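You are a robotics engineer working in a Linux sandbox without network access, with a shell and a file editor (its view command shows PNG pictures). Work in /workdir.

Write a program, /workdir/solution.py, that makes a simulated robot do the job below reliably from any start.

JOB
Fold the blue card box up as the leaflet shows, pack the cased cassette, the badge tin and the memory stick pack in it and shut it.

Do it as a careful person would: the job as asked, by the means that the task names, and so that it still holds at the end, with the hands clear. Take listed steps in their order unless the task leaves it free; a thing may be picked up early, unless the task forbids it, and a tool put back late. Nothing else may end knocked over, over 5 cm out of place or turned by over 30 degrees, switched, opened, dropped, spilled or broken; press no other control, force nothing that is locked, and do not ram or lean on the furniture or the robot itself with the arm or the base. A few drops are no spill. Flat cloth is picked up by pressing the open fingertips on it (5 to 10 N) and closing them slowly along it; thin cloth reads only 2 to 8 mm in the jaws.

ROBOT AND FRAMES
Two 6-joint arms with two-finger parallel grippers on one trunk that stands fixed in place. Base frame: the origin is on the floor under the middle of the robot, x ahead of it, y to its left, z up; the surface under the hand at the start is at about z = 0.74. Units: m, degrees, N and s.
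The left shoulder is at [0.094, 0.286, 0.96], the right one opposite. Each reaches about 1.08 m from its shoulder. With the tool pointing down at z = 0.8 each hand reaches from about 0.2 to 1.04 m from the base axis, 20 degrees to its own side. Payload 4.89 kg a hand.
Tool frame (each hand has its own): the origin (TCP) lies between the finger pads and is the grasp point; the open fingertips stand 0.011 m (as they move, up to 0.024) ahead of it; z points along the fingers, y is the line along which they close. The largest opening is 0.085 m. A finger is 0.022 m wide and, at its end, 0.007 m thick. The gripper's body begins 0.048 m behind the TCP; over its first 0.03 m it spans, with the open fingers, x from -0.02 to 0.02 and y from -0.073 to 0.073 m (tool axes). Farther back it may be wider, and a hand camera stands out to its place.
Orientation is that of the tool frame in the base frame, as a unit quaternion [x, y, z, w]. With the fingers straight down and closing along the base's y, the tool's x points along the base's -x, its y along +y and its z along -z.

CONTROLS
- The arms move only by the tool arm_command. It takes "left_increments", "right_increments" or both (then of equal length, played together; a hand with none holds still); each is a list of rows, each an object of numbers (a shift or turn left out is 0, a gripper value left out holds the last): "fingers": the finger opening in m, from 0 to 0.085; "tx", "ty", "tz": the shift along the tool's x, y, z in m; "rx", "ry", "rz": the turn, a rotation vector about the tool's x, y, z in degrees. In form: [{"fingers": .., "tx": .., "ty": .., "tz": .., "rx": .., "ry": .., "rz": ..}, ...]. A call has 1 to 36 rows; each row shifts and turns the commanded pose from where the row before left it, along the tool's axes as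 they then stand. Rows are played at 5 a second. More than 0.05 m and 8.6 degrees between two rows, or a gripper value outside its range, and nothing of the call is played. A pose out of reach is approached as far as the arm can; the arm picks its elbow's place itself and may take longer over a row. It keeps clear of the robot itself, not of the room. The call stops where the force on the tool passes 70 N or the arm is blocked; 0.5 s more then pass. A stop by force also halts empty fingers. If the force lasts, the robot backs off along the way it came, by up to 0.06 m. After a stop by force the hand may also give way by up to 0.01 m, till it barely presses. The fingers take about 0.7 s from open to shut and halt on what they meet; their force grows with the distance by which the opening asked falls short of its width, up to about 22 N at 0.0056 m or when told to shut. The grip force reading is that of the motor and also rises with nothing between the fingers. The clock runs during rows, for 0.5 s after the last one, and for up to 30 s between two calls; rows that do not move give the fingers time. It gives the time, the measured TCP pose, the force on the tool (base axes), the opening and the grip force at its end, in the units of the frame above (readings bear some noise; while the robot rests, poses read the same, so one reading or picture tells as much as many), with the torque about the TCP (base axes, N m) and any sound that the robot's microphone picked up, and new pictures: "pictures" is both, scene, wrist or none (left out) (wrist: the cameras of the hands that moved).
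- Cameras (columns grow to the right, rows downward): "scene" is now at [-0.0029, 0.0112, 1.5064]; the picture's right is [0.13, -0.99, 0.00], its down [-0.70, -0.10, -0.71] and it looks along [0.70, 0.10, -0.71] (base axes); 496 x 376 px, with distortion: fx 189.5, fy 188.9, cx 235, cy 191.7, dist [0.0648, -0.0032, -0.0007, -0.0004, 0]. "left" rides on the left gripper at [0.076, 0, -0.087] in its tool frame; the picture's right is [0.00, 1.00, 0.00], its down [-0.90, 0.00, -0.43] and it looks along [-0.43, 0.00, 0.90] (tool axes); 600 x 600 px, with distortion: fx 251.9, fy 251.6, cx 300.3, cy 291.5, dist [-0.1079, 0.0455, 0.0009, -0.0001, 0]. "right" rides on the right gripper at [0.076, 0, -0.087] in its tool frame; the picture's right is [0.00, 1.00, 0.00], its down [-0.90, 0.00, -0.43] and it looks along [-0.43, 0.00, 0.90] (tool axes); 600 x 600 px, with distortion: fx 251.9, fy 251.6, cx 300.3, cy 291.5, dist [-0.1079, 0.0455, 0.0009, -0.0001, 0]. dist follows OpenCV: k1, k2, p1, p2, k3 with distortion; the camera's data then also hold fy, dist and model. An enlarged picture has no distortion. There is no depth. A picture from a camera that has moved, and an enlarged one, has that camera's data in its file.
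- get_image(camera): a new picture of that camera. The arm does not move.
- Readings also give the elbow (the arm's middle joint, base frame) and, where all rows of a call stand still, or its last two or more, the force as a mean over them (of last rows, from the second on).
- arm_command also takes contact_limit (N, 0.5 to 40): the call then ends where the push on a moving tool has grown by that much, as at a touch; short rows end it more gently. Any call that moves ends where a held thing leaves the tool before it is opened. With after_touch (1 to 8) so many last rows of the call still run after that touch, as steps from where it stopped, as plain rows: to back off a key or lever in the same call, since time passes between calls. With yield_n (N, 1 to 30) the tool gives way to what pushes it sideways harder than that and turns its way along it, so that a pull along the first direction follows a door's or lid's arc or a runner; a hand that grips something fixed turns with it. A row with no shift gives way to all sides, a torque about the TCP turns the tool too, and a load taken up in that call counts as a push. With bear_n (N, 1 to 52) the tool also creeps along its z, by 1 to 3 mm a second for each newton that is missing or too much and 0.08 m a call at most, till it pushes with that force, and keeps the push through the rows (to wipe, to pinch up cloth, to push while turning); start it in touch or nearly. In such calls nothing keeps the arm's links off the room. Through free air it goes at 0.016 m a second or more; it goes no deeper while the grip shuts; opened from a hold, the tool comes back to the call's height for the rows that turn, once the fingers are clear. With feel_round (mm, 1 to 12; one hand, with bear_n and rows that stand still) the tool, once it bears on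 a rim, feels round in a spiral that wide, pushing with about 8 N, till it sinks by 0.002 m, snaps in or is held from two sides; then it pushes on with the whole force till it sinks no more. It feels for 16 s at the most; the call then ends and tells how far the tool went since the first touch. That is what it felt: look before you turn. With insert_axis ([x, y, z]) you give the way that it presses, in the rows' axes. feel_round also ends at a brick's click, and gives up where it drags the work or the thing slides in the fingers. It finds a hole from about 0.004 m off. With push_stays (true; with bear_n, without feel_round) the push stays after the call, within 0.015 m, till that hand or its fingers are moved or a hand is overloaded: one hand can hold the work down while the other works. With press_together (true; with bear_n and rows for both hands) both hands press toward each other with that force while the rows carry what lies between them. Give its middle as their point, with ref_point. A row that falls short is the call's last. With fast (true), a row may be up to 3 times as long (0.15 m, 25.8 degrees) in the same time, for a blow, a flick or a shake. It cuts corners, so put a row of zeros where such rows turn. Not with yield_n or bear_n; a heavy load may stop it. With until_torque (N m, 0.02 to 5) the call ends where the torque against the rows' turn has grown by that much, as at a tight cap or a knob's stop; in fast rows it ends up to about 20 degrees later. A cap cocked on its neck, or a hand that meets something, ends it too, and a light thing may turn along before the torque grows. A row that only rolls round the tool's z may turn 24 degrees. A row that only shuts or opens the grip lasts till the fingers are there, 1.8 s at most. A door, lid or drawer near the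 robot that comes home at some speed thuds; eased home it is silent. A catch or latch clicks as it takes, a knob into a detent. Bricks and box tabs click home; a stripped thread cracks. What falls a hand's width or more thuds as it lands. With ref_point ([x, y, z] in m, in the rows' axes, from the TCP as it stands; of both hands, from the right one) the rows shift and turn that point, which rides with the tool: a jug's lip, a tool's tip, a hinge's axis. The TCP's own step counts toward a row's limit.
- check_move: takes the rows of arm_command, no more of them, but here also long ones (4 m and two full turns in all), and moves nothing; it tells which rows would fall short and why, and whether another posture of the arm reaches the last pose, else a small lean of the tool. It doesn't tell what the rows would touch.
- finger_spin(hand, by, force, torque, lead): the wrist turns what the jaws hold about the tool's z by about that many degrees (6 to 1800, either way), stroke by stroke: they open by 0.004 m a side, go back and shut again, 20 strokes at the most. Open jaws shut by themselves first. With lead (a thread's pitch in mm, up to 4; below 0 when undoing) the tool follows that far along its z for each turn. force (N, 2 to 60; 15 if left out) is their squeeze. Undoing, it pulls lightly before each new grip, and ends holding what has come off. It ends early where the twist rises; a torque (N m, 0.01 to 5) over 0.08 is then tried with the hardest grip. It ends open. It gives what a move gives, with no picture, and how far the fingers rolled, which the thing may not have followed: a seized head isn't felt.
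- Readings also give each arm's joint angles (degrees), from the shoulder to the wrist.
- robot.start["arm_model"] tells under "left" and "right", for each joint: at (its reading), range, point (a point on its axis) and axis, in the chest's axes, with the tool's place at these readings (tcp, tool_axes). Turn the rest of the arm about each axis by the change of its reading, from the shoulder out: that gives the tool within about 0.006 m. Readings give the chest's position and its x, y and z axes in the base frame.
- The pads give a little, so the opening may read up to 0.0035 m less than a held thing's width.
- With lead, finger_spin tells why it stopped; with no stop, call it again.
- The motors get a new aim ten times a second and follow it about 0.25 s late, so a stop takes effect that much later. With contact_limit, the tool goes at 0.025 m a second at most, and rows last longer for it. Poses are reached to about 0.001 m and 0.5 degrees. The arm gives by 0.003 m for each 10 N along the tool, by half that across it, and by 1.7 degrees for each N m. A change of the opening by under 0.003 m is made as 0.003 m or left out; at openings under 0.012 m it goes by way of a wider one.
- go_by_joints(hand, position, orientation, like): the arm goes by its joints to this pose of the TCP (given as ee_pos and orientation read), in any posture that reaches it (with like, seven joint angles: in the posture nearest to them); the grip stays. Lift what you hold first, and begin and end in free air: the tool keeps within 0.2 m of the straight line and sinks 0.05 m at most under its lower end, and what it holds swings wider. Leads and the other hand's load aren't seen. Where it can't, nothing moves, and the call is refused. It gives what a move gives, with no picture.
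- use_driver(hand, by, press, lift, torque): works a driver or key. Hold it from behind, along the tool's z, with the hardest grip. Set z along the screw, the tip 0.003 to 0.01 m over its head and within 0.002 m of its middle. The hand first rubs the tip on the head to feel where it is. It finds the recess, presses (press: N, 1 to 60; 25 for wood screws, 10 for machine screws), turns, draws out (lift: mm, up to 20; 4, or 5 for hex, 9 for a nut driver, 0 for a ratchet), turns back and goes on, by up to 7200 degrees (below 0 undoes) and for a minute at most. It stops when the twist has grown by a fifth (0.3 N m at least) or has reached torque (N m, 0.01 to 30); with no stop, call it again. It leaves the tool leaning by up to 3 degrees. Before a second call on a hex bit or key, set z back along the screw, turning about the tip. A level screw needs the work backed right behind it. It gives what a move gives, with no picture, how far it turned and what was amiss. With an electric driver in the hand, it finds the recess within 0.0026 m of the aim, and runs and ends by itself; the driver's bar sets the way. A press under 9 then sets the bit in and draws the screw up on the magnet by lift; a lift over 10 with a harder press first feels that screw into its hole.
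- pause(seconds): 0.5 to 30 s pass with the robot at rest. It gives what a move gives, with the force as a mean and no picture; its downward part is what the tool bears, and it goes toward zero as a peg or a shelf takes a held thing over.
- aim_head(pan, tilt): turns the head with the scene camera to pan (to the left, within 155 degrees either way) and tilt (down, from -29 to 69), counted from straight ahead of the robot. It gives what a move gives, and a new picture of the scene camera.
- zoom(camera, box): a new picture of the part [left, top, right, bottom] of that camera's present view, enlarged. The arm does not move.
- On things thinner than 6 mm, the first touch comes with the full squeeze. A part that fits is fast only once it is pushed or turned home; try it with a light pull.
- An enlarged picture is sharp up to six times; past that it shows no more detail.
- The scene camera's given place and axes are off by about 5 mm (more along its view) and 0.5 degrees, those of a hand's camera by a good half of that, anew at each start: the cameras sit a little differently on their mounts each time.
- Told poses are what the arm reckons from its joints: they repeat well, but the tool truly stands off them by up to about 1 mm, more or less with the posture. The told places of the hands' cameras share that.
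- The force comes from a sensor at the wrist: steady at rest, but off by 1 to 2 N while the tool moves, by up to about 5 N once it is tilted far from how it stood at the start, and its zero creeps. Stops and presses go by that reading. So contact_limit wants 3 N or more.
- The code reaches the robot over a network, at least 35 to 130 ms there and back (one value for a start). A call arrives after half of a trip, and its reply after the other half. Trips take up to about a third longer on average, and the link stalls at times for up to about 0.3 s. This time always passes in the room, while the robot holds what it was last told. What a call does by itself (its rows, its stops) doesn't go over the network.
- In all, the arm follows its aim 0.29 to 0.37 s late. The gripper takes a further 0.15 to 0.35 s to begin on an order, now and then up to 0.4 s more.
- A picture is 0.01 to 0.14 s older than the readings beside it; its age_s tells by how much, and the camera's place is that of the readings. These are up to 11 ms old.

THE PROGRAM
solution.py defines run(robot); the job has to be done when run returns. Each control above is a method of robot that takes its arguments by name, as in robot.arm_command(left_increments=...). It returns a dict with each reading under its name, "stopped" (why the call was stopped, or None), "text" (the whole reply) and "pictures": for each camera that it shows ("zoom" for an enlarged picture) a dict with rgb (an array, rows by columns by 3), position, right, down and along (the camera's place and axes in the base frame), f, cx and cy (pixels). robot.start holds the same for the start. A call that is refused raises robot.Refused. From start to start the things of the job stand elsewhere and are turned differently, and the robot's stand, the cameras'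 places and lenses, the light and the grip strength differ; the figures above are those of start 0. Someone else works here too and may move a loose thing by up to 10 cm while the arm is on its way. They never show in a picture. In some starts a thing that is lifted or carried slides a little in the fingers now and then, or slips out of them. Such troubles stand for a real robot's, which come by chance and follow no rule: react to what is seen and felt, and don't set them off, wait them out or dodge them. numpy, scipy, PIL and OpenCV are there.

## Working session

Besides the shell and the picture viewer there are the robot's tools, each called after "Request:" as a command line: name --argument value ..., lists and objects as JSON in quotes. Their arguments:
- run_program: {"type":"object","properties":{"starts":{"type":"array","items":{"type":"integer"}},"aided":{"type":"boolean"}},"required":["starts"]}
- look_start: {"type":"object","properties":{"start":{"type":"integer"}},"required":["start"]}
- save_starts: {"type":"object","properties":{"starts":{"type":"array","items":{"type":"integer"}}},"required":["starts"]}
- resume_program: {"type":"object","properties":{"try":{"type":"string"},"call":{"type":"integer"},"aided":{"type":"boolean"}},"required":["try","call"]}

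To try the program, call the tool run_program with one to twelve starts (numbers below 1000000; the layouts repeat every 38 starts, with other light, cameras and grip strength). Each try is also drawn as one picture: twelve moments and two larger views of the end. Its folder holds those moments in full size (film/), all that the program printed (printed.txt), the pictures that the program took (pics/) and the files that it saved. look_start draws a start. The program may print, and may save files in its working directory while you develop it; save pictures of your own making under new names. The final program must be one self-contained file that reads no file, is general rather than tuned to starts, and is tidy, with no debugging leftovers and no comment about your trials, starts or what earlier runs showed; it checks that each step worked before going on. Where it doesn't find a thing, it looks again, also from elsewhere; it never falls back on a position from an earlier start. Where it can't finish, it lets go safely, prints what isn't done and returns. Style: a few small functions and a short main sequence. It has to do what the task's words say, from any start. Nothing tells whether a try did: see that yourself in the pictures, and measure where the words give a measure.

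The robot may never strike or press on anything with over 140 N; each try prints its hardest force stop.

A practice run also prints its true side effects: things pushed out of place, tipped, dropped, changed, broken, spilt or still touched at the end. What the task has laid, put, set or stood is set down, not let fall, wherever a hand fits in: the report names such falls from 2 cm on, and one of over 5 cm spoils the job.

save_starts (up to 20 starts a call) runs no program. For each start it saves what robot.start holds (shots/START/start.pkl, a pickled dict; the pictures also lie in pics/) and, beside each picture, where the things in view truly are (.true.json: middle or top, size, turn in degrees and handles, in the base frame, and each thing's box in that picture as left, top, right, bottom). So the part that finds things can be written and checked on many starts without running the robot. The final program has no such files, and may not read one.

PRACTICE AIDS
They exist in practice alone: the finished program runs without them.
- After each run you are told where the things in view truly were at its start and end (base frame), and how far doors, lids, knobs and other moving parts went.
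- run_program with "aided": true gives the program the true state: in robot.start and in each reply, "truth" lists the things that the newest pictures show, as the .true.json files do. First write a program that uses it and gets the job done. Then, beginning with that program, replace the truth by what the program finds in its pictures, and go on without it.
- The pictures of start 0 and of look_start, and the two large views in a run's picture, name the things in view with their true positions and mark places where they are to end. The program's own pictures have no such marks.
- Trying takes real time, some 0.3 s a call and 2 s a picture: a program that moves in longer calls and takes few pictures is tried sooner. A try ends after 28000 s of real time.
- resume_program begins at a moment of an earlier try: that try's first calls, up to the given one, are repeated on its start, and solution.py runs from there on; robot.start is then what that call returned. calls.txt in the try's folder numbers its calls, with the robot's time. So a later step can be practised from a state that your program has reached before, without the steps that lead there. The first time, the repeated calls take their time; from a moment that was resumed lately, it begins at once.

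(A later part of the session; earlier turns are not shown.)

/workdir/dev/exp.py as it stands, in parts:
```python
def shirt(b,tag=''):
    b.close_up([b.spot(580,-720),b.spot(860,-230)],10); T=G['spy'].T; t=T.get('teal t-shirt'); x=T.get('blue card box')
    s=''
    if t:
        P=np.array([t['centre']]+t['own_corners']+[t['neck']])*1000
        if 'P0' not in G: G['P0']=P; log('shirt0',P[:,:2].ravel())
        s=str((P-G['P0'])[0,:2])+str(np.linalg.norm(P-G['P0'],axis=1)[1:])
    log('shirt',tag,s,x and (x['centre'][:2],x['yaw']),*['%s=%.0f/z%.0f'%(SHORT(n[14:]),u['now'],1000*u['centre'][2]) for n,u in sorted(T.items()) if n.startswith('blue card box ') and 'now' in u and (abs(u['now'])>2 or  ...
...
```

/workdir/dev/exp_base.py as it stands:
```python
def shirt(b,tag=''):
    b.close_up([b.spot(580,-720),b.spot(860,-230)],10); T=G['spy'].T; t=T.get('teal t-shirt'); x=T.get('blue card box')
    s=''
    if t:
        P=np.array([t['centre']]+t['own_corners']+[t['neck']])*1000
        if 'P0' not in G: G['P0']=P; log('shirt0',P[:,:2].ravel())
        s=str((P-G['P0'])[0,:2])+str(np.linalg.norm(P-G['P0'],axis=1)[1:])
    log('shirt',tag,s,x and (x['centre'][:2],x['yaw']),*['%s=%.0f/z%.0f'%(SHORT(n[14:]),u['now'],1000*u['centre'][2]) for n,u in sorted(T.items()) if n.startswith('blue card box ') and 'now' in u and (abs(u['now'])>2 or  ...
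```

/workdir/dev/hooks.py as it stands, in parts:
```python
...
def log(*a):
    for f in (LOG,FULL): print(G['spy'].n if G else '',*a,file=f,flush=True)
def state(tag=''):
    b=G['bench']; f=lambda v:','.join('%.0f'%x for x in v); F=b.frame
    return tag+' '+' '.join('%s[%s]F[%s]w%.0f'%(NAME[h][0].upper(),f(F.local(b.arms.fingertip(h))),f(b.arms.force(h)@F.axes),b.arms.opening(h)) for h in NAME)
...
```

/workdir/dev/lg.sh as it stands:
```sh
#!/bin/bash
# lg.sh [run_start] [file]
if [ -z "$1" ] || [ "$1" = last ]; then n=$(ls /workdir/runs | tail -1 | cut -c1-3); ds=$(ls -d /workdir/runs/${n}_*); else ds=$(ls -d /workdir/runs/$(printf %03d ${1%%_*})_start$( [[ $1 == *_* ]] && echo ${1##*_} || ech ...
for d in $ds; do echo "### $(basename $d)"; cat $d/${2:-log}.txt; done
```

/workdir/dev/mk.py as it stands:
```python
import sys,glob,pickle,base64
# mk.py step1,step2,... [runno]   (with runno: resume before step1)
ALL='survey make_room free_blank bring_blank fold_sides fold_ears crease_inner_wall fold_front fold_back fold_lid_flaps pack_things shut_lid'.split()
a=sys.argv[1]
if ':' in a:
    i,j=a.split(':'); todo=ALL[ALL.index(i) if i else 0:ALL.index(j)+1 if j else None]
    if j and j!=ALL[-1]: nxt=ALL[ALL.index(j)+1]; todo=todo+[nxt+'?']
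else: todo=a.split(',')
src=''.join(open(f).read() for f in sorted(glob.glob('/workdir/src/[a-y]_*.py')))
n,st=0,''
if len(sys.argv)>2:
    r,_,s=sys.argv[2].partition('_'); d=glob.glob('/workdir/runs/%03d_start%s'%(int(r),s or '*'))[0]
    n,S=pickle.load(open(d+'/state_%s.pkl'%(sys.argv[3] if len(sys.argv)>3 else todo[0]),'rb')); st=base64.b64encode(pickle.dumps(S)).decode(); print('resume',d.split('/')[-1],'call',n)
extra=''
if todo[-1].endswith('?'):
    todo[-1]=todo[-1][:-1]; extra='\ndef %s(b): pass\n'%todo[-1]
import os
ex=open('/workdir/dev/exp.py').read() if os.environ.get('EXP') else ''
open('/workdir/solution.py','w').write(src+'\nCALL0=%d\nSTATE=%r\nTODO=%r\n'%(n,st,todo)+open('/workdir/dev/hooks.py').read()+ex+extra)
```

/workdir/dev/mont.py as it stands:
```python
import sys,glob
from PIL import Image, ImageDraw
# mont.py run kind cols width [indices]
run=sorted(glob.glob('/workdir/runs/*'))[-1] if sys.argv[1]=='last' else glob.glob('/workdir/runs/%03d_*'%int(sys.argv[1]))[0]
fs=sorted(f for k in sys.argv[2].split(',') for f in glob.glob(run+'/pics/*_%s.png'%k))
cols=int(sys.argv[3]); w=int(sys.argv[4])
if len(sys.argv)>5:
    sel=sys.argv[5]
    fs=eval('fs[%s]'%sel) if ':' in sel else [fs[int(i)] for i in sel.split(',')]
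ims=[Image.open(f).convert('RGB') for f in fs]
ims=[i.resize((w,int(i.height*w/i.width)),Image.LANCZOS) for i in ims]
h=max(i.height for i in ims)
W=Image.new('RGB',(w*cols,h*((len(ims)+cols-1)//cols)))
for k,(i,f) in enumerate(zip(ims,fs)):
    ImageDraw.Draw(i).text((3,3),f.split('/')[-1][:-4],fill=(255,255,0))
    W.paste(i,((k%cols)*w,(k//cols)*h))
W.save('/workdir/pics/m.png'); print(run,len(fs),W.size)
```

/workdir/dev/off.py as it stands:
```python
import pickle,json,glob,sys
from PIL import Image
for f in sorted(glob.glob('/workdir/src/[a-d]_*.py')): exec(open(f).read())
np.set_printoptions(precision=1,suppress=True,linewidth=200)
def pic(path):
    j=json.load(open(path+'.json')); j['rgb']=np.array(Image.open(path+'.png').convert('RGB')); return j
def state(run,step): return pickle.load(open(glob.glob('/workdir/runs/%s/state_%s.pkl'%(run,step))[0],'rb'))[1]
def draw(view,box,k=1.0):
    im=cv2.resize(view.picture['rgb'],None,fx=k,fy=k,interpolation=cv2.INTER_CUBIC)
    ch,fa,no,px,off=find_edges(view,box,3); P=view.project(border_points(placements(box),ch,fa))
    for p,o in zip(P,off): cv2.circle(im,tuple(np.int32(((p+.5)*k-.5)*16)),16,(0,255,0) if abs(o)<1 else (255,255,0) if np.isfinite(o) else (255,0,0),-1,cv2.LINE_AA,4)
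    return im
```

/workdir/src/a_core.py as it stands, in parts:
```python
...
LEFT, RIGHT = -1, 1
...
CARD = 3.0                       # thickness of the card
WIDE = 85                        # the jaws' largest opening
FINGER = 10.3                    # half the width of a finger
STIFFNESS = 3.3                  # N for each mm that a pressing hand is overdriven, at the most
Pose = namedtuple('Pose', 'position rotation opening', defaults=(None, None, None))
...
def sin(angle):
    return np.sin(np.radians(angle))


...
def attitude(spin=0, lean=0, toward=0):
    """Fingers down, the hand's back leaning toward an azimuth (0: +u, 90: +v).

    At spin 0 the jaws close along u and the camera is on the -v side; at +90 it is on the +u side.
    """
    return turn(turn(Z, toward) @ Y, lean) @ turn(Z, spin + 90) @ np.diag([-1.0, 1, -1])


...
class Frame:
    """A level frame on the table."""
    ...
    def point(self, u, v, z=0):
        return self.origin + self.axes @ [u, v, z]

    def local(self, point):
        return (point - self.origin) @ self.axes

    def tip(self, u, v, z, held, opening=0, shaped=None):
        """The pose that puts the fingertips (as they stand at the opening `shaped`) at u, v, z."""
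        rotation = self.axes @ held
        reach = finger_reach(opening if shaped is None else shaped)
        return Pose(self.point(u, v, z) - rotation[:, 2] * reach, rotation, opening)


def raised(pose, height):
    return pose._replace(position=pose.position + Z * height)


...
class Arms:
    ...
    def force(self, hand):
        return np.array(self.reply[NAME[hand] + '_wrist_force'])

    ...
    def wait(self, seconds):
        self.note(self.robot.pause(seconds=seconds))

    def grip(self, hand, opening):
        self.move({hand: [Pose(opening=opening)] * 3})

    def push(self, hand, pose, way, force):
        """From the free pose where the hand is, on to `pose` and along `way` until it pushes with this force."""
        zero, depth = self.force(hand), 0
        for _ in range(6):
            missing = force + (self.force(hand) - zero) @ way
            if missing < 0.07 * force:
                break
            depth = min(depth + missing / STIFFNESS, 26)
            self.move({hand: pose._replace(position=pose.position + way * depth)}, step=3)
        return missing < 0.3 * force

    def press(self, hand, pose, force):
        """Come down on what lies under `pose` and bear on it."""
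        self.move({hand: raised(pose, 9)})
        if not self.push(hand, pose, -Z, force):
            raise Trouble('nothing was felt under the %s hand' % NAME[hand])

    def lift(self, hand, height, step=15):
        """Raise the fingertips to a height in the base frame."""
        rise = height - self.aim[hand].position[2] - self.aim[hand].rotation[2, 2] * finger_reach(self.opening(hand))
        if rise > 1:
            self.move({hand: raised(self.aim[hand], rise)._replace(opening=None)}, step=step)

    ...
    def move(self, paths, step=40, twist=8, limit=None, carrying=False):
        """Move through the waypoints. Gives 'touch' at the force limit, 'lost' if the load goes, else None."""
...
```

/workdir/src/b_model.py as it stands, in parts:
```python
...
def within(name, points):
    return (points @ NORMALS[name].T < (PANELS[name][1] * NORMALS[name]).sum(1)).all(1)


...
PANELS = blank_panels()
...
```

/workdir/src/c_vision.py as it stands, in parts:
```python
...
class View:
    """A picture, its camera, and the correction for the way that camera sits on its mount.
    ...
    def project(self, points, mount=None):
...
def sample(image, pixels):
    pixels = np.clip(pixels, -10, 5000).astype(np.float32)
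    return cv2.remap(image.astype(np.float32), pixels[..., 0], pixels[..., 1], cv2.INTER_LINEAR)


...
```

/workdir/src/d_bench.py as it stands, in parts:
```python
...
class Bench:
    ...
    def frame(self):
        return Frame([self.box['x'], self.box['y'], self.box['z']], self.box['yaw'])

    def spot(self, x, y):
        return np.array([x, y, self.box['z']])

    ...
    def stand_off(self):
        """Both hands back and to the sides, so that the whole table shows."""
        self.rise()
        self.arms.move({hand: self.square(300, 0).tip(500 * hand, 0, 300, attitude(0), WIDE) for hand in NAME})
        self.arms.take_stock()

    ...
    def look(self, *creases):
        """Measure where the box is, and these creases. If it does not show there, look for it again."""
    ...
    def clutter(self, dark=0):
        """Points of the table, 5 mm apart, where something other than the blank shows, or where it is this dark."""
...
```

Request:
resume_program --try "048_start47" --call 111 --aided true

```text
start 47: the program ran to its end; ended at 272 s after 26 calls; force stops 1, the hardest at 70 N; side effects: set box lid is still touched; picture: runs/055_start47/film.png
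truly, at the start (base frame, m): blue card box middle [0.646, -0.172, 0.742], turned 162.0 degrees; cased cassette middle [0.687, 0.114, 0.775], turned -18.0 degrees; blue card box inside top [0.645, -0.174, 0.744], turned 162.0 degrees; badge tin middle [0.476, 0.132, 0.749], turned -93.0 degrees; memory stick pack middle [0.803, 0.103, 0.748], turned 52.0 degrees; cover nut middle [0.654, 0.39, 0.855], turned -90.0 degrees; head cover middle [0.654, 0.39, 0.827], turned -90.0 degrees; tape echo mix knob middle [0.6, 0.306, 0.778], turned to 135.0 degrees (shut 0.0, open 270.0); tape echo repeat knob middle [0.6, 0.348, 0.778], turned to 135.0 degrees (shut 0.0, open 270.0); tape echo middle [0.689, 0.39, 0.8], turned -90.0 degrees; tape echo time knob middle [0.6, 0.39, 0.778], turned to 135.0 degrees (shut 0.0, open 270.0); blue card box left lid wing middle [0.687, -0.393, 0.743], turned to -0.0 degrees (shut 90.0, open 0.0); teal t-shirt middle [0.674, -0.508, 0.767], its own corners (two of the hem, then the upper outer ends) [[0.62, -0.531, 0.746], [0.646, -0.484, 0.742], [0.684, -0.541, 0.741], [0.672, -0.361, 0.748]], the middle of its top edge [0.715, -0.47, 0.742], 20% lying open; blue card box lid middle [0.585, -0.356, 0.743], turned to -0.0 degrees (shut 90.0, open 0.0); blue card box left back ear middle [0.727, -0.303, 0.743], turned to -0.0 degrees (shut 90.0, open 0.0); blue card box back wall middle [0.614, -0.266, 0.743], turned to 0.1 degrees (shut 90.0, open 0.0)
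truly, at the end (base frame, m): blue card box middle [0.648, -0.171, 0.742], turned 162.0 degrees; cased cassette middle [0.488, 0.382, 0.775], turned 0.0 degrees; blue card box inside top [0.647, -0.172, 0.744], turned 162.0 degrees; badge tin middle [0.488, 0.291, 0.749], turned -101.0 degrees; memory stick pack middle [0.489, 0.201, 0.748], turned 0.0 degrees; blue card box lid flap middle [0.559, -0.439, 0.742], turned to 1.0 degrees (shut 90.0, open 0.0); blue card box lid middle [0.587, -0.354, 0.742], turned to -0.0 degrees (shut 90.0, open 0.0); blue card box right lid wing middle [0.483, -0.323, 0.742], turned to 0.7 degrees (shut 90.0, open 0.0); blue card box left lid wing middle [0.69, -0.391, 0.743], turned to 1.0 degrees (shut 90.0, open 0.0); teal t-shirt middle [0.674, -0.505, 0.766], its own corners (two of the hem, then the upper outer ends) [[0.619, -0.53, 0.745], [0.648, -0.484, 0.742], [0.684, -0.541, 0.741], [0.68, -0.369, 0.747]], the middle of its top edge [0.716, -0.469, 0.742], 20% lying open; blue card box back wall middle [0.617, -0.265, 0.742], turned to -0.0 degrees (shut 90.0, open 0.0); blue card box right back ear middle [0.504, -0.227, 0.742], turned to 0.3 degrees (shut 90.0, open 0.0); blue card box left back ear middle [0.73, -0.302, 0.743], turned to 0.1 degrees (shut 90.0, open 0.0); blue card box right side middle [0.535, -0.133, 0.742], turned to 0.7 degrees (shut 90.0, open 0.0); blue card box left side middle [0.761, -0.208, 0.743], turned to 0.1 degrees (shut 90.0, open 0.0); blue card box front wall middle [0.679, -0.077, 0.742], turned to 0.0 degrees (shut 90.0, open 0.0)
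truly, parts that move: tape echo mix knob turns from 0 (shut) to 270 (open) degrees: 135 at the start, 135 to 135 on the way, 135 at the end; tape echo repeat knob turns from 0 (shut) to 270 (open) degrees: 135 at the start, 135 to 135 on the way, 135 at the end; tape echo time knob turns from 0 (shut) to 270 (open) degrees: 135 at the start, 135 to 135 on the way, 135 at the end; blue card box left lid wing turns from 90 (shut) to 0 (open) degrees: -0 at the start, -0 to 3 on the way, 1 at the end; blue card box lid turns from 90 (shut) to 0 (open) degrees: -0 at the start, -0 to 1.2 on the way, -0 at the end; blue card box left back ear turns from 90 (shut) to 0 (open) degrees: -0 at the start, -0 to 0.1 on the way, 0.1 at the end; blue card box back wall turns from 90 (shut) to 0 (open) degrees: 0.1 at the start, -0.3 to 0.8 on the way, -0 at the end; blue card box right front ear turns from 90 (shut) to 0 (open) degrees: 0.2 at the start, 0.2 to 0.2 on the way, 0.2 at the end
FAILED in exp Trouble('an arm was stopped: stopped in row 9 (right hand): the force on the tool passed its limit at 70 N (the readings are from after the stop); the commanded pose is now the measured one')
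```

```bash
cd /workdir; dev/lg.sh; python3 dev/mont.py last zoom 3 400 -6:
```

```text
### 055_start47
111 == exp t=0
113 look 0.72 644.9,-172.3,-198.4 T(646,-172,162,0)
115 shirt   ([0.646, -0.172], 162.0) lf=-0/z745
116 start lid=0.0/z743 lf=-0.0/z745 rlw=-0.0/z743
120 pressed L[540,-531,299]F[-0,-0,0]w85 R[-61,164,3]F[18,3,60]w0
124 after lid=1.2/z743 lf=0.9/z746 rlw=0.1/z743
130 pressed L[540,-530,300]F[-0,-0,1]w85 R[-27,213,3]F[6,4,52]w0
134 after lid=0.6/z743 lf=1.2/z744 rlw=0.5/z743
137   STOP stopped in row 9 (right hand): the force on the tool passed its limit at 70 N (the reading
137 FAILED solution.py", line 146, in press
    if not self.push(hand, pose, -Z, force):
           ~~~~~~~~~^^^^^^^^^^^^^^^^^^^^^^^
  File "solution.py", line 140, in push
    self.move({hand: pose._replace(position=pose.position + way * depth)}, step=3)
    ~~~~~~~~~^^^^^^^^^^^^^^^^^^^^^^^^^^^^^^^^^^^^^^^^^^^^^^^^^^^^^^^^^^^^^^^^^^^^^
  File "solution.py", line 1431, in w
    r=fn(*a,**k); after(r,*a,**k); return r
  File "solution.py", line 209, in move
    raise Trouble('an arm was stopped: ' + stop)
<run_path>.Trouble: an arm was stopped: stopped in row 9 (right hand): the force on the tool passed its limit at 70 N (the readings are from after the stop); the commanded pose is now the measured one

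/workdir/runs/055_start47 5 (1200, 604)
```

View /workdir/pics/m.png

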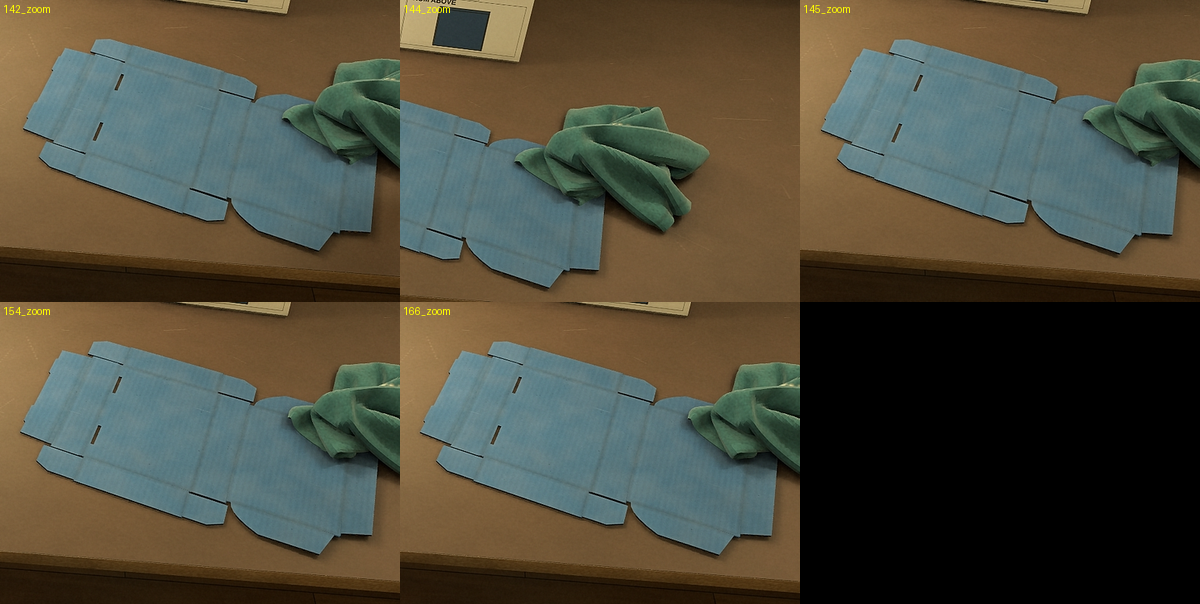

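```bash
cd /workdir; python3 - <<'E'
import re
s=open('src/a_core.py').read()
s=s.replace("depth = min(depth + missing / STIFFNESS, 26)","depth = min(depth + min(missing, 38) / STIFFNESS, 26)")
open('src/a_core.py','w').write(s)
E
cp dev/exp_base.py dev/exp.py; cat >> dev/exp.py <<'E'
def exp(bench):
    arms=bench.arms
    bench.look(); bench.stand_off(); shirt(bench)
    points = np.array([bench.spot(x, y) for x, y in bench.clutter()])
    covered = points[np.any([within(name, bench.frame.local(points)) for name in PANELS], 0)]
    c=Frame(bench.spot(covered[:,0].mean(),covered[:,1].max()),-90); log(c.origin)
    hold=lambda u:c.tip(u,-10,CARD+5,attitude(0,35,190),0)
    arms.move({LEFT:raised(hold(-35),60)})
    arms.press(LEFT,hold(-35),25)
    arms.move({LEFT:Pose(arms.aim[LEFT].position+Y*90)},step=8); log(state('predrag')); shirt(bench)
    arms.move({LEFT:raised(arms.aim[LEFT],-7)},step=2)
    t=G['spy'].T['blue card box']; d=t['centre'][1]*1000-bench.box['y']; log('moved',d)
    held=attitude(90,8,0)
    at=lambda u,z,o=None:c.tip(35-d+u,-5,z,held,o,0)
    arms.move({RIGHT: [at(0,130,70), at(0,55)]}); bench.robot.get_image(camera='right')
    arms.move({RIGHT: at(0,CARD-2)}, step=5)
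    arms.grip(RIGHT, 0); log(state('pinched')); shirt(bench)
    for z in range(15,151,10):
        r=arms.move({RIGHT: at(z*0.2, z)}, step=2)
        log(state('up%d'%z))
        if np.linalg.norm(arms.force(RIGHT))>45: break
        if z%30==15: shirt(bench)
    bench.robot.get_image(camera='left')
    arms.move({RIGHT: at(d,30)},step=8); arms.grip(RIGHT,WIDE); arms.lift(RIGHT,870)
    arms.move({LEFT:raised(arms.aim[LEFT],20)},step=2); bench.stand_off(); shirt(bench)
E
EXP=1 python3 dev/mk.py exp 48_47 bring_blank
```

```text
resume 048_start47 call 111
```

Request:
resume_program --try "048_start47" --call 111 --aided true

```text
start 47: the program ran to its end; ended at 281 s after 36 calls; force stops 1, the hardest at 70 N; side effects: set box lid is still touched; picture: runs/056_start47/film.png
truly, at the start (base frame, m): blue card box middle [0.646, -0.172, 0.742], turned 162.0 degrees; cased cassette middle [0.687, 0.114, 0.775], turned -18.0 degrees; blue card box inside top [0.645, -0.174, 0.744], turned 162.0 degrees; badge tin middle [0.476, 0.132, 0.749], turned -93.0 degrees; memory stick pack middle [0.803, 0.103, 0.748], turned 52.0 degrees; cover nut middle [0.654, 0.39, 0.855], turned -90.0 degrees; head cover middle [0.654, 0.39, 0.827], turned -90.0 degrees; tape echo mix knob middle [0.6, 0.306, 0.778], turned to 135.0 degrees (shut 0.0, open 270.0); tape echo repeat knob middle [0.6, 0.348, 0.778], turned to 135.0 degrees (shut 0.0, open 270.0); tape echo middle [0.689, 0.39, 0.8], turned -90.0 degrees; tape echo time knob middle [0.6, 0.39, 0.778], turned to 135.0 degrees (shut 0.0, open 270.0); blue card box left lid wing middle [0.687, -0.393, 0.743], turned to -0.0 degrees (shut 90.0, open 0.0); teal t-shirt middle [0.674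, -0.508, 0.767], its own corners (two of the hem, then the upper outer ends) [[0.62, -0.531, 0.746], [0.646, -0.484, 0.742], [0.684, -0.541, 0.741], [0.672, -0.361, 0.748]], the middle of its top edge [0.715, -0.47, 0.742], 20% lying open; blue card box lid middle [0.585, -0.356, 0.743], turned to -0.0 degrees (shut 90.0, open 0.0); blue card box left back ear middle [0.727, -0.303, 0.743], turned to -0.0 degrees (shut 90.0, open 0.0); blue card box back wall middle [0.614, -0.266, 0.743], turned to 0.1 degrees (shut 90.0, open 0.0)
truly, at the end (base frame, m): blue card box middle [0.672, -0.092, 0.742], turned 153.0 degrees; cased cassette middle [0.488, 0.382, 0.775], turned 0.0 degrees; blue card box inside top [0.671, -0.094, 0.743], turned 153.0 degrees; badge tin middle [0.488, 0.291, 0.749], turned -101.0 degrees; memory stick pack middle [0.489, 0.201, 0.748], turned 0.0 degrees; blue card box back wall middle [0.627, -0.181, 0.742], turned to -0.5 degrees (shut 90.0, open 0.0); blue card box lid middle [0.584, -0.265, 0.744], turned to 2.2 degrees (shut 90.0, open 0.0); blue card box left lid wing middle [0.68, -0.317, 0.744], turned to 1.4 degrees (shut 90.0, open 0.0); blue card box left back ear middle [0.733, -0.234, 0.742], turned to -0.0 degrees (shut 90.0, open 0.0); blue card box lid flap middle [0.544, -0.344, 0.747], turned to 1.0 degrees (shut 90.0, open 0.0); blue card box right lid wing middle [0.486, -0.218, 0.744], turned to 0.2 degrees (shut 90.0, open 0.0); teal t-shirt middle [0.653, -0.473, 0.761], its own corners (two of the hem, then the upper outer ends) [[0.614, -0.523, 0.745], [0.646, -0.479, 0.742], [0.683, -0.54, 0.741], [0.673, -0.305, 0.741]], the middle of its top edge [0.694, -0.449, 0.742], 26% lying open; blue card box left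 side middle [0.778, -0.146, 0.742], turned to 0.0 degrees (shut 90.0, open 0.0); blue card box right back ear middle [0.521, -0.126, 0.742], turned to 0.0 degrees (shut 90.0, open 0.0); blue card box right side middle [0.565, -0.038, 0.742], turned to 0.0 degrees (shut 90.0, open 0.0); blue card box front wall middle [0.717, -0.004, 0.742], turned to 0.0 degrees (shut 90.0, open 0.0)
truly, parts that move: tape echo mix knob turns from 0 (shut) to 270 (open) degrees: 135 at the start, 135 to 135 on the way, 135 at the end; tape echo repeat knob turns from 0 (shut) to 270 (open) degrees: 135 at the start, 135 to 135 on the way, 135 at the end; tape echo time knob turns from 0 (shut) to 270 (open) degrees: 135 at the start, 135 to 135 on the way, 135 at the end; blue card box left lid wing turns from 90 (shut) to 0 (open) degrees: -0 at the start, -0.5 to 9.5 on the way, 1.4 at the end; blue card box lid turns from 90 (shut) to 0 (open) degrees: -0 at the start, -0 to 17.3 on the way, 2.2 at the end; blue card box left back ear turns from 90 (shut) to 0 (open) degrees: -0 at the start, -0 to -0 on the way, -0 at the end; blue card box back wall turns from 90 (shut) to 0 (open) degrees: 0.1 at the start, -0.5 to 0.8 on the way, -0.5 at the end; blue card box right front ear turns from 90 (shut) to 0 (open) degrees: 0.2 at the start, 0.2 to 0.2 on the way, 0.2 at the end
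FAILED in exp Trouble('an arm was stopped: stopped in row 4 (left hand): the force on the tool passed its limit at 70 N (the readings are from after the stop); the commanded pose is now the measured one')
```

```bash
cd /workdir; dev/lg.sh; python3 dev/mont.py last zoom 3 400 -9:
```

```text
### 056_start47
111 == exp t=0
113 look 0.72 645.0,-172.2,-198.4 T(646,-172,162,0)
115 shirt   ([0.646, -0.172], 162.0) lf=-0/z745
116 [ 655.5 -380.   739.6]
124 predrag L[-27,84,5]F[-5,8,27]w0 R[225,419,299]F[-1,-0,-1]w85
125 shirt0 [ 659. -476.  614. -523.  646. -479.  683. -539.  668. -284.  704. -453.]
125 shirt  [0. 0.][0. 0. 0. 0. 0.] ([0.667, -0.091], 154.0)
126 moved 81.15080279975894
130 pinched L[-26,79,6]F[1,-3,41]w0 R[-58,153,7]F[-4,1,17]w4
131 shirt  [-5.  3.][ 0.   0.   0.  10.7  8.5] ([0.667, -0.086], 155.0) lf=-0/z744
132 up15 L[-26,79,6]F[1,-3,41]w0 R[-56,156,13]F[0,-0,-1]w3
133 shirt  [-5.  3.][ 0.   0.   0.  10.8  8.5] ([0.668, -0.086], 155.0) llw=2/z743 lf=-0/z744
134 up25 L[-26,79,6]F[1,-3,42]w0 R[-57,157,22]F[-0,-1,-3]w4
135 up35 L[-27,79,6]F[1,-3,43]w0 R[-57,158,31]F[0,-2,-8]w4
136 up45 L[-27,79,6]F[1,-3,44]w0 R[-57,160,38]F[-0,-4,-16]w4
137 shirt  [-5.  3.][ 0.   0.   0.  10.   9.8] ([0.668, -0.087], 155.0) llw=10/z748 lid=3/z745 lf=-0/z749 rlw=0/z745
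138 up55 L[-27,79,7]F[1,-3,45]w0 R[-57,161,47]F[2,-5,-18]w4
139 up65 L[-27,79,10]F[2,-3,49]w0 R[-57,162,55]F[1,-8,-23]w4
140 up75 L[-27,80,11]F[1,-0,52]w3 R[-57,164,64]F[2,-9,-25]w4
141 shirt  [-5.  1.][ 0.   0.   0.  11.7  9.8] ([0.669, -0.09], 154.0) llw=5/z757 lid=11/z755 lf=-0/z772 rlw=0/z755
142 up85 L[-27,81,12]F[2,-0,52]w3 R[-59,166,74]F[1,-9,-26]w3
143 up95 L[-27,81,11]F[2,1,51]w4 R[-59,167,83]F[2,-9,-24]w2
144 up105 L[-27,81,14]F[2,1,55]w3 R[-59,169,93]F[2,-11,-27]w2
145 shirt  [-5.  1.][ 0.   0.   0.  13.9  9.8] ([0.67, -0.093], 153.0) llw=5/z762 lid=15/z759 lf=-0/z782 rlw=-0/z760
146 up115 L[-28,82,15]F[2,2,58]w4 R[-59,170,102]F[3,-13,-30]w2
147   STOP stopped in row 4 (left hand): the force on the tool passed its limit at 70 N (the readings
147 FAILED Traceback (most recent call last):
  File "solution.py", line 1461, in run
    try: st(b)
         ~~^^^
  File "solution.py", line 1492, in exp
    r=arms.move({RIGHT: at(z*0.2, z)}, step=2)
  File "solution.py", line 1431, in w
    r=fn(*a,**k); after(r,*a,**k); return r
  File "solution.py", line 209, in move
    raise Trouble('an arm was stopped: ' + stop)
<run_path>.Trouble: an arm was stopped: stopped in row 4 (left hand): the force on the tool passed its limit at 70 N (the readings are from after the stop); the commanded pose is now the measured one

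/workdir/runs/056_start47 9 (1200, 906)
```

View /workdir/pics/m.png

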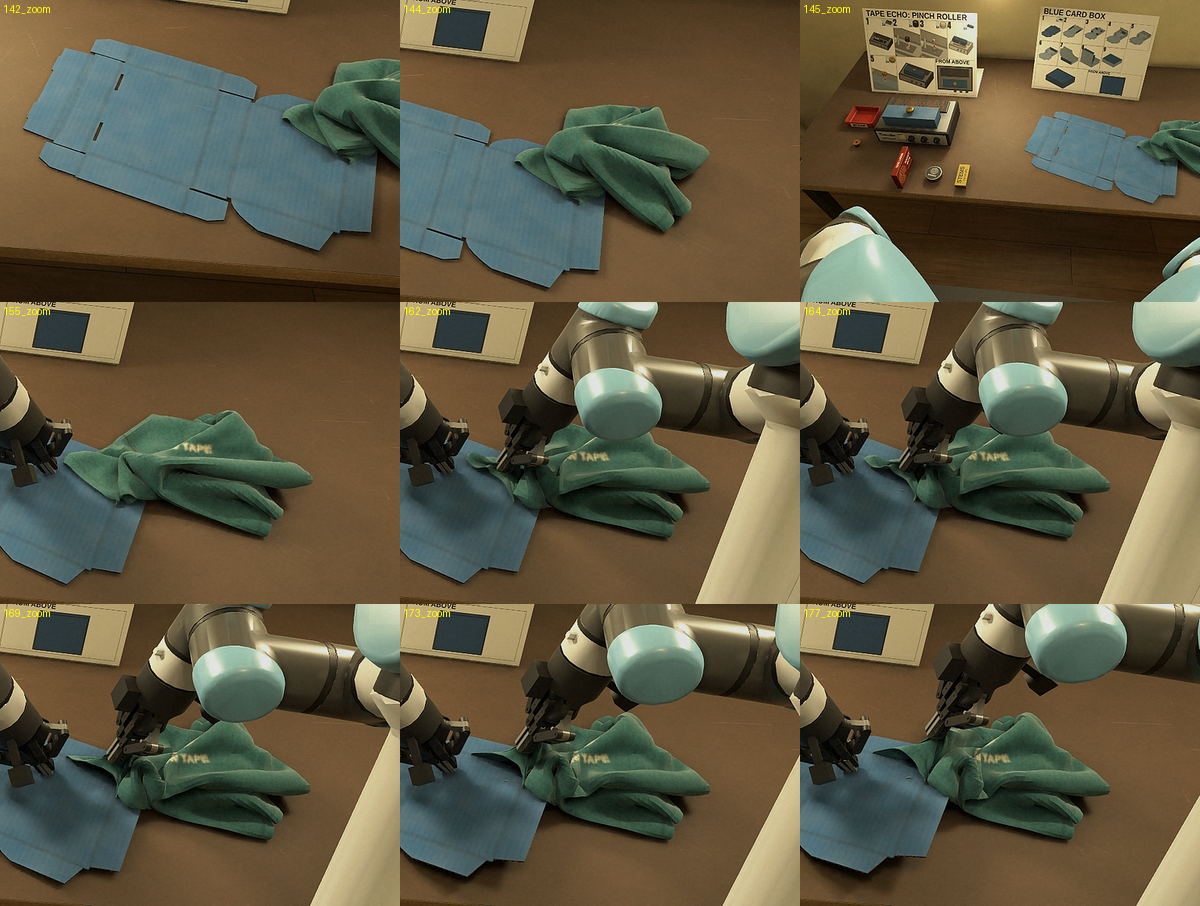

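```bash
cd /workdir; python3 - <<'E'
s=open('dev/exp.py').read()
i=s.index("    for z in range(15,151,10)")
s=s[:i]+'''    arms.move({LEFT:raised(arms.aim[LEFT],-4)},step=2)
    for u in range(10,181,10):
        r=arms.move({RIGHT: at(u, 9)}, step=2)
        log(state('u%d'%u))
        if np.linalg.norm(arms.force(RIGHT))>45: break
        if u%30==0: shirt(bench); arms.wait(5); log(state('waited'))
    arms.grip(RIGHT,WIDE); arms.lift(RIGHT,870)
    arms.move({LEFT:raised(arms.aim[LEFT],25)},step=2); bench.stand_off(); shirt(bench)
'''
open('dev/exp.py','w').write(s)
E
EXP=1 python3 dev/mk.py exp 48_47 bring_blank
```

```text
resume 048_start47 call 111
```

Request:
resume_program --try "048_start47" --call 111 --aided true

```text
start 47: the program ran to its end; ended at 317 s after 48 calls; force stops 1, the hardest at 70 N; side effects: merch tee was pushed out of place; set box is still touched; merch tee is still touched; picture: runs/057_start47/film.png
truly, at the start (base frame, m): blue card box middle [0.646, -0.172, 0.742], turned 162.0 degrees; cased cassette middle [0.687, 0.114, 0.775], turned -18.0 degrees; blue card box inside top [0.645, -0.174, 0.744], turned 162.0 degrees; badge tin middle [0.476, 0.132, 0.749], turned -93.0 degrees; memory stick pack middle [0.803, 0.103, 0.748], turned 52.0 degrees; cover nut middle [0.654, 0.39, 0.855], turned -90.0 degrees; head cover middle [0.654, 0.39, 0.827], turned -90.0 degrees; tape echo mix knob middle [0.6, 0.306, 0.778], turned to 135.0 degrees (shut 0.0, open 270.0); tape echo repeat knob middle [0.6, 0.348, 0.778], turned to 135.0 degrees (shut 0.0, open 270.0); tape echo middle [0.689, 0.39, 0.8], turned -90.0 degrees; tape echo time knob middle [0.6, 0.39, 0.778], turned to 135.0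 degrees (shut 0.0, open 270.0); blue card box left lid wing middle [0.687, -0.393, 0.743], turned to -0.0 degrees (shut 90.0, open 0.0); teal t-shirt middle [0.674, -0.508, 0.767], its own corners (two of the hem, then the upper outer ends) [[0.62, -0.531, 0.746], [0.646, -0.484, 0.742], [0.684, -0.541, 0.741], [0.672, -0.361, 0.748]], the middle of its top edge [0.715, -0.47, 0.742], 20% lying open; blue card box lid middle [0.585, -0.356, 0.743], turned to -0.0 degrees (shut 90.0, open 0.0); blue card box left back ear middle [0.727, -0.303, 0.743], turned to -0.0 degrees (shut 90.0, open 0.0); blue card box back wall middle [0.614, -0.266, 0.743], turned to 0.1 degrees (shut 90.0, open 0.0)
truly, at the end (base frame, m): blue card box middle [0.682, -0.211, 0.741], turned 151.0 degrees; cased cassette middle [0.488, 0.382, 0.775], turned 0.0 degrees; blue card box inside top [0.681, -0.213, 0.743], turned 151.0 degrees; badge tin middle [0.488, 0.291, 0.749], turned -101.0 degrees; memory stick pack middle [0.489, 0.201, 0.748], turned 0.0 degrees; blue card box back wall middle [0.633, -0.298, 0.742], turned to 2.3 degrees (shut 90.0, open 0.0); teal t-shirt middle [0.654, -0.564, 0.76], its own corners (two of the hem, then the upper outer ends) [[0.615, -0.603, 0.745], [0.642, -0.557, 0.754], [0.697, -0.591, 0.741], [0.666, -0.425, 0.745]], the middle of its top edge [0.694, -0.529, 0.742], 25% lying open; blue card box left lid wing middle [0.68, -0.435, 0.746], turned to -1.2 degrees (shut 90.0, open 0.0); blue card box lid flap middle [0.543, -0.457, 0.75], turned to 0.5 degrees (shut 90.0, open 0.0); blue card box right side middle [0.578, -0.153, 0.742], turned to 1.3 degrees (shut 90.0, open 0.0); blue card box right back ear middle [0.53, -0.239, 0.742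], turned to 1.1 degrees (shut 90.0, open 0.0); blue card box lid middle [0.587, -0.379, 0.746], turned to 0.1 degrees (shut 90.0, open 0.0); blue card box left side middle [0.785, -0.27, 0.742], turned to 1.1 degrees (shut 90.0, open 0.0); blue card box left back ear middle [0.737, -0.355, 0.742], turned to 1.0 degrees (shut 90.0, open 0.0); blue card box front wall middle [0.73, -0.125, 0.742], turned to 0.2 degrees (shut 90.0, open 0.0); blue card box wall top middle [0.743, -0.102, 0.742], turned to -0.0 degrees (shut 90.0, open 0.0)
truly, parts that move: tape echo mix knob turns from 0 (shut) to 270 (open) degrees: 135 at the start, 135 to 135 on the way, 135 at the end; tape echo repeat knob turns from 0 (shut) to 270 (open) degrees: 135 at the start, 135 to 135 on the way, 135 at the end; tape echo time knob turns from 0 (shut) to 270 (open) degrees: 135 at the start, 135 to 135 on the way, 135 at the end; blue card box left lid wing turns from 90 (shut) to 0 (open) degrees: -0 at the start, -3.3 to 2.4 on the way, -1.2 at the end; blue card box lid turns from 90 (shut) to 0 (open) degrees: -0 at the start, -0.4 to 3.5 on the way, 0.1 at the end; blue card box left back ear turns from 90 (shut) to 0 (open) degrees: -0 at the start, -0 to 1 on the way, 1 at the end; blue card box back wall turns from 90 (shut) to 0 (open) degrees: 0.1 at the start, -0.2 to 2.6 on the way, 2.3 at the end; blue card box right front ear turns from 90 (shut) to 0 (open) degrees: 0.2 at the start, 0.2 to 0.2 on the way, 0.2 at the end
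FAILED in exp Trouble('an arm was stopped: stopped in row 5 (left hand): the force on the tool passed its limit at 70 N (the readings are from after the stop); the commanded pose is now the measured one')
```

```bash
cd /workdir; dev/lg.sh; python3 dev/mont.py last zoom 3 400 -6:
```

```text
### 057_start47
111 == exp t=0
113 look 0.72 644.9,-172.3,-198.4 T(646,-172,162,0)
115 shirt   ([0.646, -0.172], 162.0) lf=-0/z745
116 [ 655.9 -380.   739.6]
123 predrag L[-29,78,5]F[-5,8,26]w0 R[224,419,301]F[-0,0,-1]w85
124 shirt0 [ 657. -475.  614. -522.  645. -479.  683. -539.  667. -285.  701. -452.]
124 shirt  [0. 0.][0. 0. 0. 0. 0.] ([0.671, -0.091], 153.0)
125 moved 81.32173291259986
129 pinched L[-29,74,5]F[5,-6,44]w0 R[-58,152,7]F[-1,3,9]w4
130 shirt  [-2.  3.][0.  0.  0.  1.  3.6] ([0.671, -0.087], 153.0) llw=2/z743
132 u10 L[-29,73,5]F[2,-5,46]w0 R[-58,158,9]F[3,-10,2]w3
133 u20 L[-30,76,5]F[-3,2,45]w0 R[-60,164,8]F[7,-18,2]w3
134 u30 L[-31,77,5]F[-4,4,45]w0 R[-66,179,9]F[1,-7,0]w2
135 shirt  [-3. -1.][ 0.   0.   0.  14.1  3. ] ([0.672, -0.09], 153.0) lf=-0/z744
136 waited L[-31,77,5]F[-4,4,45]w0 R[-66,179,9]F[0,-6,1]w2
137 u40 L[-31,77,5]F[-4,5,44]w0 R[-69,186,8]F[1,-13,-1]w2
138 u50 L[-30,78,5]F[-4,9,44]w0 R[-70,192,8]F[3,-23,0]w2
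139 u60 L[-30,81,5]F[-4,14,44]w0 R[-72,200,8]F[5,-27,-1]w2
140 shirt  [-4. -6.][ 2.4  1.   0.  20.7  3.6] ([0.674, -0.095], 152.0)
141 waited L[-30,81,5]F[-5,15,44]w0 R[-72,200,7]F[4,-27,-2]w2
142 u70 L[-30,83,5]F[-6,20,43]w0 R[-75,208,7]F[8,-33,-3]w2
143 u80 L[-30,84,5]F[-6,21,43]w0 R[-77,216,7]F[10,-36,-1]w2
144 u90 L[-31,83,5]F[-9,20,42]w0 R[-79,226,7]F[12,-36,-1]w2
145 shirt  [ -7. -17.][11.4  8.4  2.2 35.9 10.8] ([0.682, -0.112], 148.0) lf=-0/z744
146 waited L[-30,83,5]F[-9,21,43]w0 R[-79,226,6]F[12,-35,-1]w2
147 u100 L[-31,82,5]F[-9,19,43]w0 R[-82,235,7]F[13,-36,0]w2
148 u110 L[-31,82,5]F[-9,18,41]w0 R[-86,246,7]F[12,-34,1]w2
149 u120 L[-31,83,5]F[-10,21,41]w0 R[-88,253,7]F[13,-39,0]w2
150 shirt  [ -6. -37.][31.1 26.3 11.7 63.5 29.4] ([0.682, -0.136], 149.0) llw=-1/z744 lid=2/z744 lf=-1/z747 rlw=0/z744
151 waited L[-31,83,5]F[-10,21,41]w0 R[-88,253,8]F[14,-37,2]w2
152 u130 L[-31,83,5]F[-10,21,42]w0 R[-92,263,8]F[13,-37,1]w2
153 u140 L[-31,83,5]F[-10,21,41]w0 R[-94,272,8]F[13,-38,2]w2
154 u150 L[-31,83,5]F[-9,21,42]w0 R[-98,282,8]F[14,-38,1]w2
155 shirt  [ -4. -62.][57.  51.7 32.3 96.6 52.2] ([0.68, -0.166], 150.0) llw=-2/z744 lid=3/z745 lf=-1/z749 rlw=0/z745
156 waited L[-31,83,5]F[-10,21,42]w0 R[-98,282,8]F[13,-35,2]w2
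157 u160 L[-31,83,5]F[-9,21,42]w0 R[-101,291,8]F[13,-39,1]w2
158 u170 L[-31,85,5]F[-11,24,41]w0 R[-104,300,8]F[14,-42,1]w2
159   STOP stopped in row 5 (left hand): the force on the tool passed its limit at 70 N (the readings
159 FAILED Traceback (most recent call last):
  File "solution.py", line 1461, in run
    try: st(b)
         ~~^^^
  File "solution.py", line 1493, in exp
    r=arms.move({RIGHT: at(u, 9)}, step=2)
  File "solution.py", line 1431, in w
    r=fn(*a,**k); after(r,*a,**k); return r
  File "solution.py", line 209, in move
    raise Trouble('an arm was stopped: ' + stop)
<run_path>.Trouble: an arm was stopped: stopped in row 5 (left hand): the force on the tool passed its limit at 70 N (the readings are from after the stop); the commanded pose is now the measured one

/workdir/runs/057_start47 6 (1200, 604)
```

View /workdir/pics/m.png

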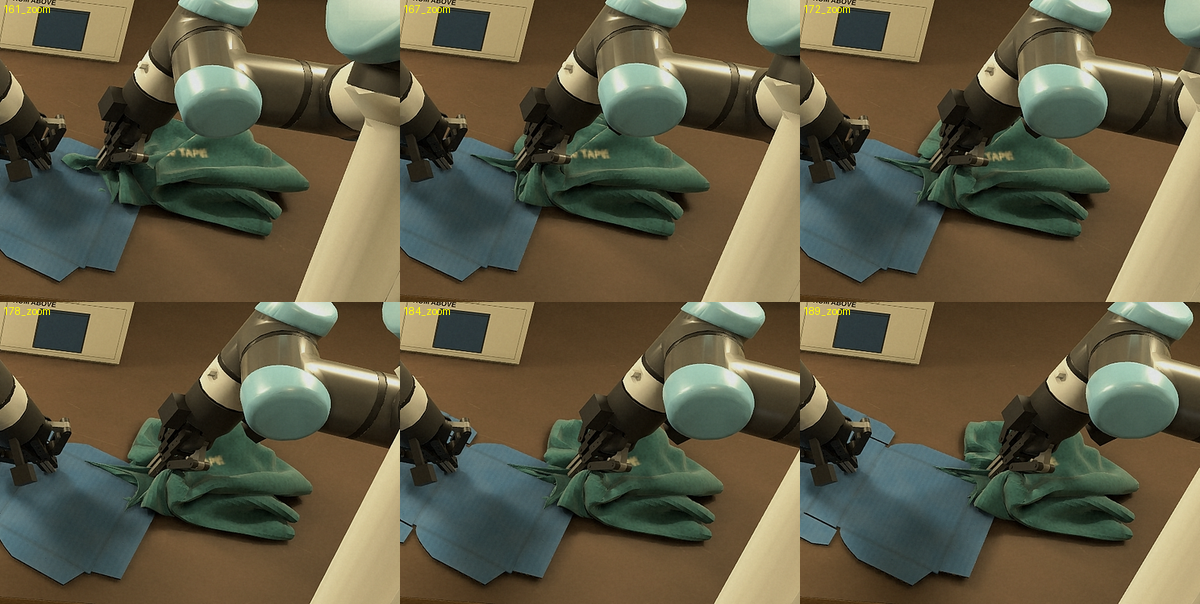

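```bash
cd /workdir; cat > dev/t16.py <<'E'
exec(open('dev/off.py').read())
S=state('048_start47','bring_blank')
ims=[]
for n,(x,y,yaw) in (('178',(682,-112,148)),('189',(680,-166,150))):
    v=View(pic('runs/057_start47/pics/%s_zoom'%n),'scene',S['mounts'])
    b={**S['box'],'x':x,'y':y,'yaw':yaw}; F=Frame([x,y,743],yaw)
    us,vs=np.arange(-150,30,0.3),np.arange(140,340,0.3)
    P=F.origin+us[:,None,None]*F.axes[:,0]+vs[None,:,None]*F.axes[:,1]
    im=np.uint8(sample(v.picture['rgb'],v.project(P))).copy()
    for name in ('lid','flap','left wing'):
        o=PANELS[name][1]; cv2.polylines(im,[np.int32(np.c_[(o[:,1]-140)/0.3,(o[:,0]+150)/0.3])],True,(255,255,0),1)
    ims.append(im)
Image.fromarray(np.hstack(ims)).save('pics/m.png')
E
python3 dev/t16.py
```

```text
(no output)
```

View /workdir/pics/m.png

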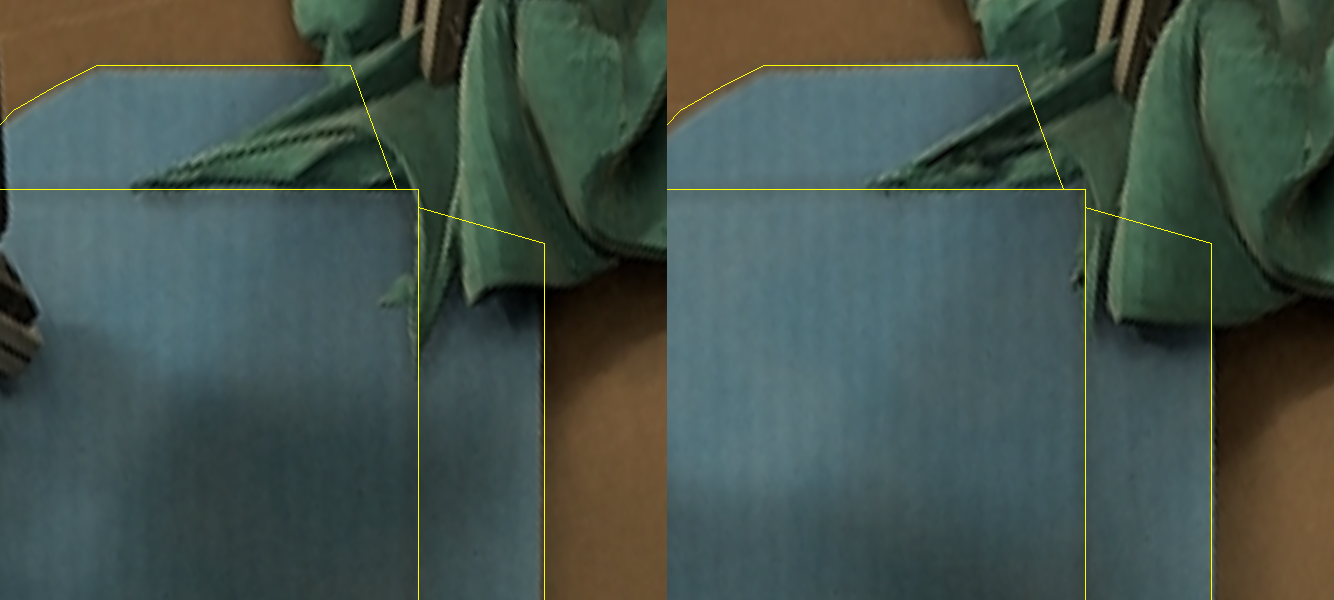

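```bash
cd /workdir; cp dev/exp_base.py dev/exp.py; cat >> dev/exp.py <<'E'
def exp(bench):
    arms=bench.arms
    bench.look(); bench.stand_off(); shirt(bench)
    points = np.array([bench.spot(x, y) for x, y in bench.clutter()])
    covered = points[np.any([within(name, bench.frame.local(points)) for name in PANELS], 0)]
    c=Frame(bench.spot(covered[:,0].mean(),covered[:,1].max()),-90); log(c.origin)
    A=bench.frame.point(-20,-20)
    hold=Frame(A,-90).tip(0,0,CARD+FINGER*sin(10),attitude(-90,10,180),60)
    arms.move({LEFT:raised(hold,60)})
    arms.press(LEFT,hold,25)
    arms.move({LEFT:Pose(arms.aim[LEFT].position+Y*90)},step=8); log(state('predrag')); shirt(bench)
    z0=25-arms.force(LEFT)[2]
    for _ in range(3): arms.move({LEFT:raised(arms.aim[LEFT],-(55-arms.force(LEFT)[2])/4)},step=2)
    t=G['spy'].T['blue card box']; d=t['centre'][1]*1000-bench.box['y']; log('moved',d)
    held=attitude(90,8,0)
    at=lambda u,z,o=None:c.tip(35-d+u,-5,z,held,o,0)
    arms.move({RIGHT: [at(0,130,70), at(0,55)]})
    arms.move({RIGHT: at(0,CARD-2)}, step=5)
    arms.grip(RIGHT, 0); log(state('pinched')); shirt(bench)
    for u in range(10,201,10):
        r=arms.move({RIGHT: at(u, 12)}, step=2)
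        log(state('u%d'%u))
        if np.linalg.norm(arms.force(RIGHT))>48: break
        if u%40==0: shirt(bench)
    arms.grip(RIGHT,WIDE); arms.lift(RIGHT,870)
    arms.move({LEFT:raised(arms.aim[LEFT],25)},step=2); bench.stand_off(); shirt(bench)
E
EXP=1 python3 dev/mk.py exp 48_47 bring_blank
```

```text
resume 048_start47 call 111
```

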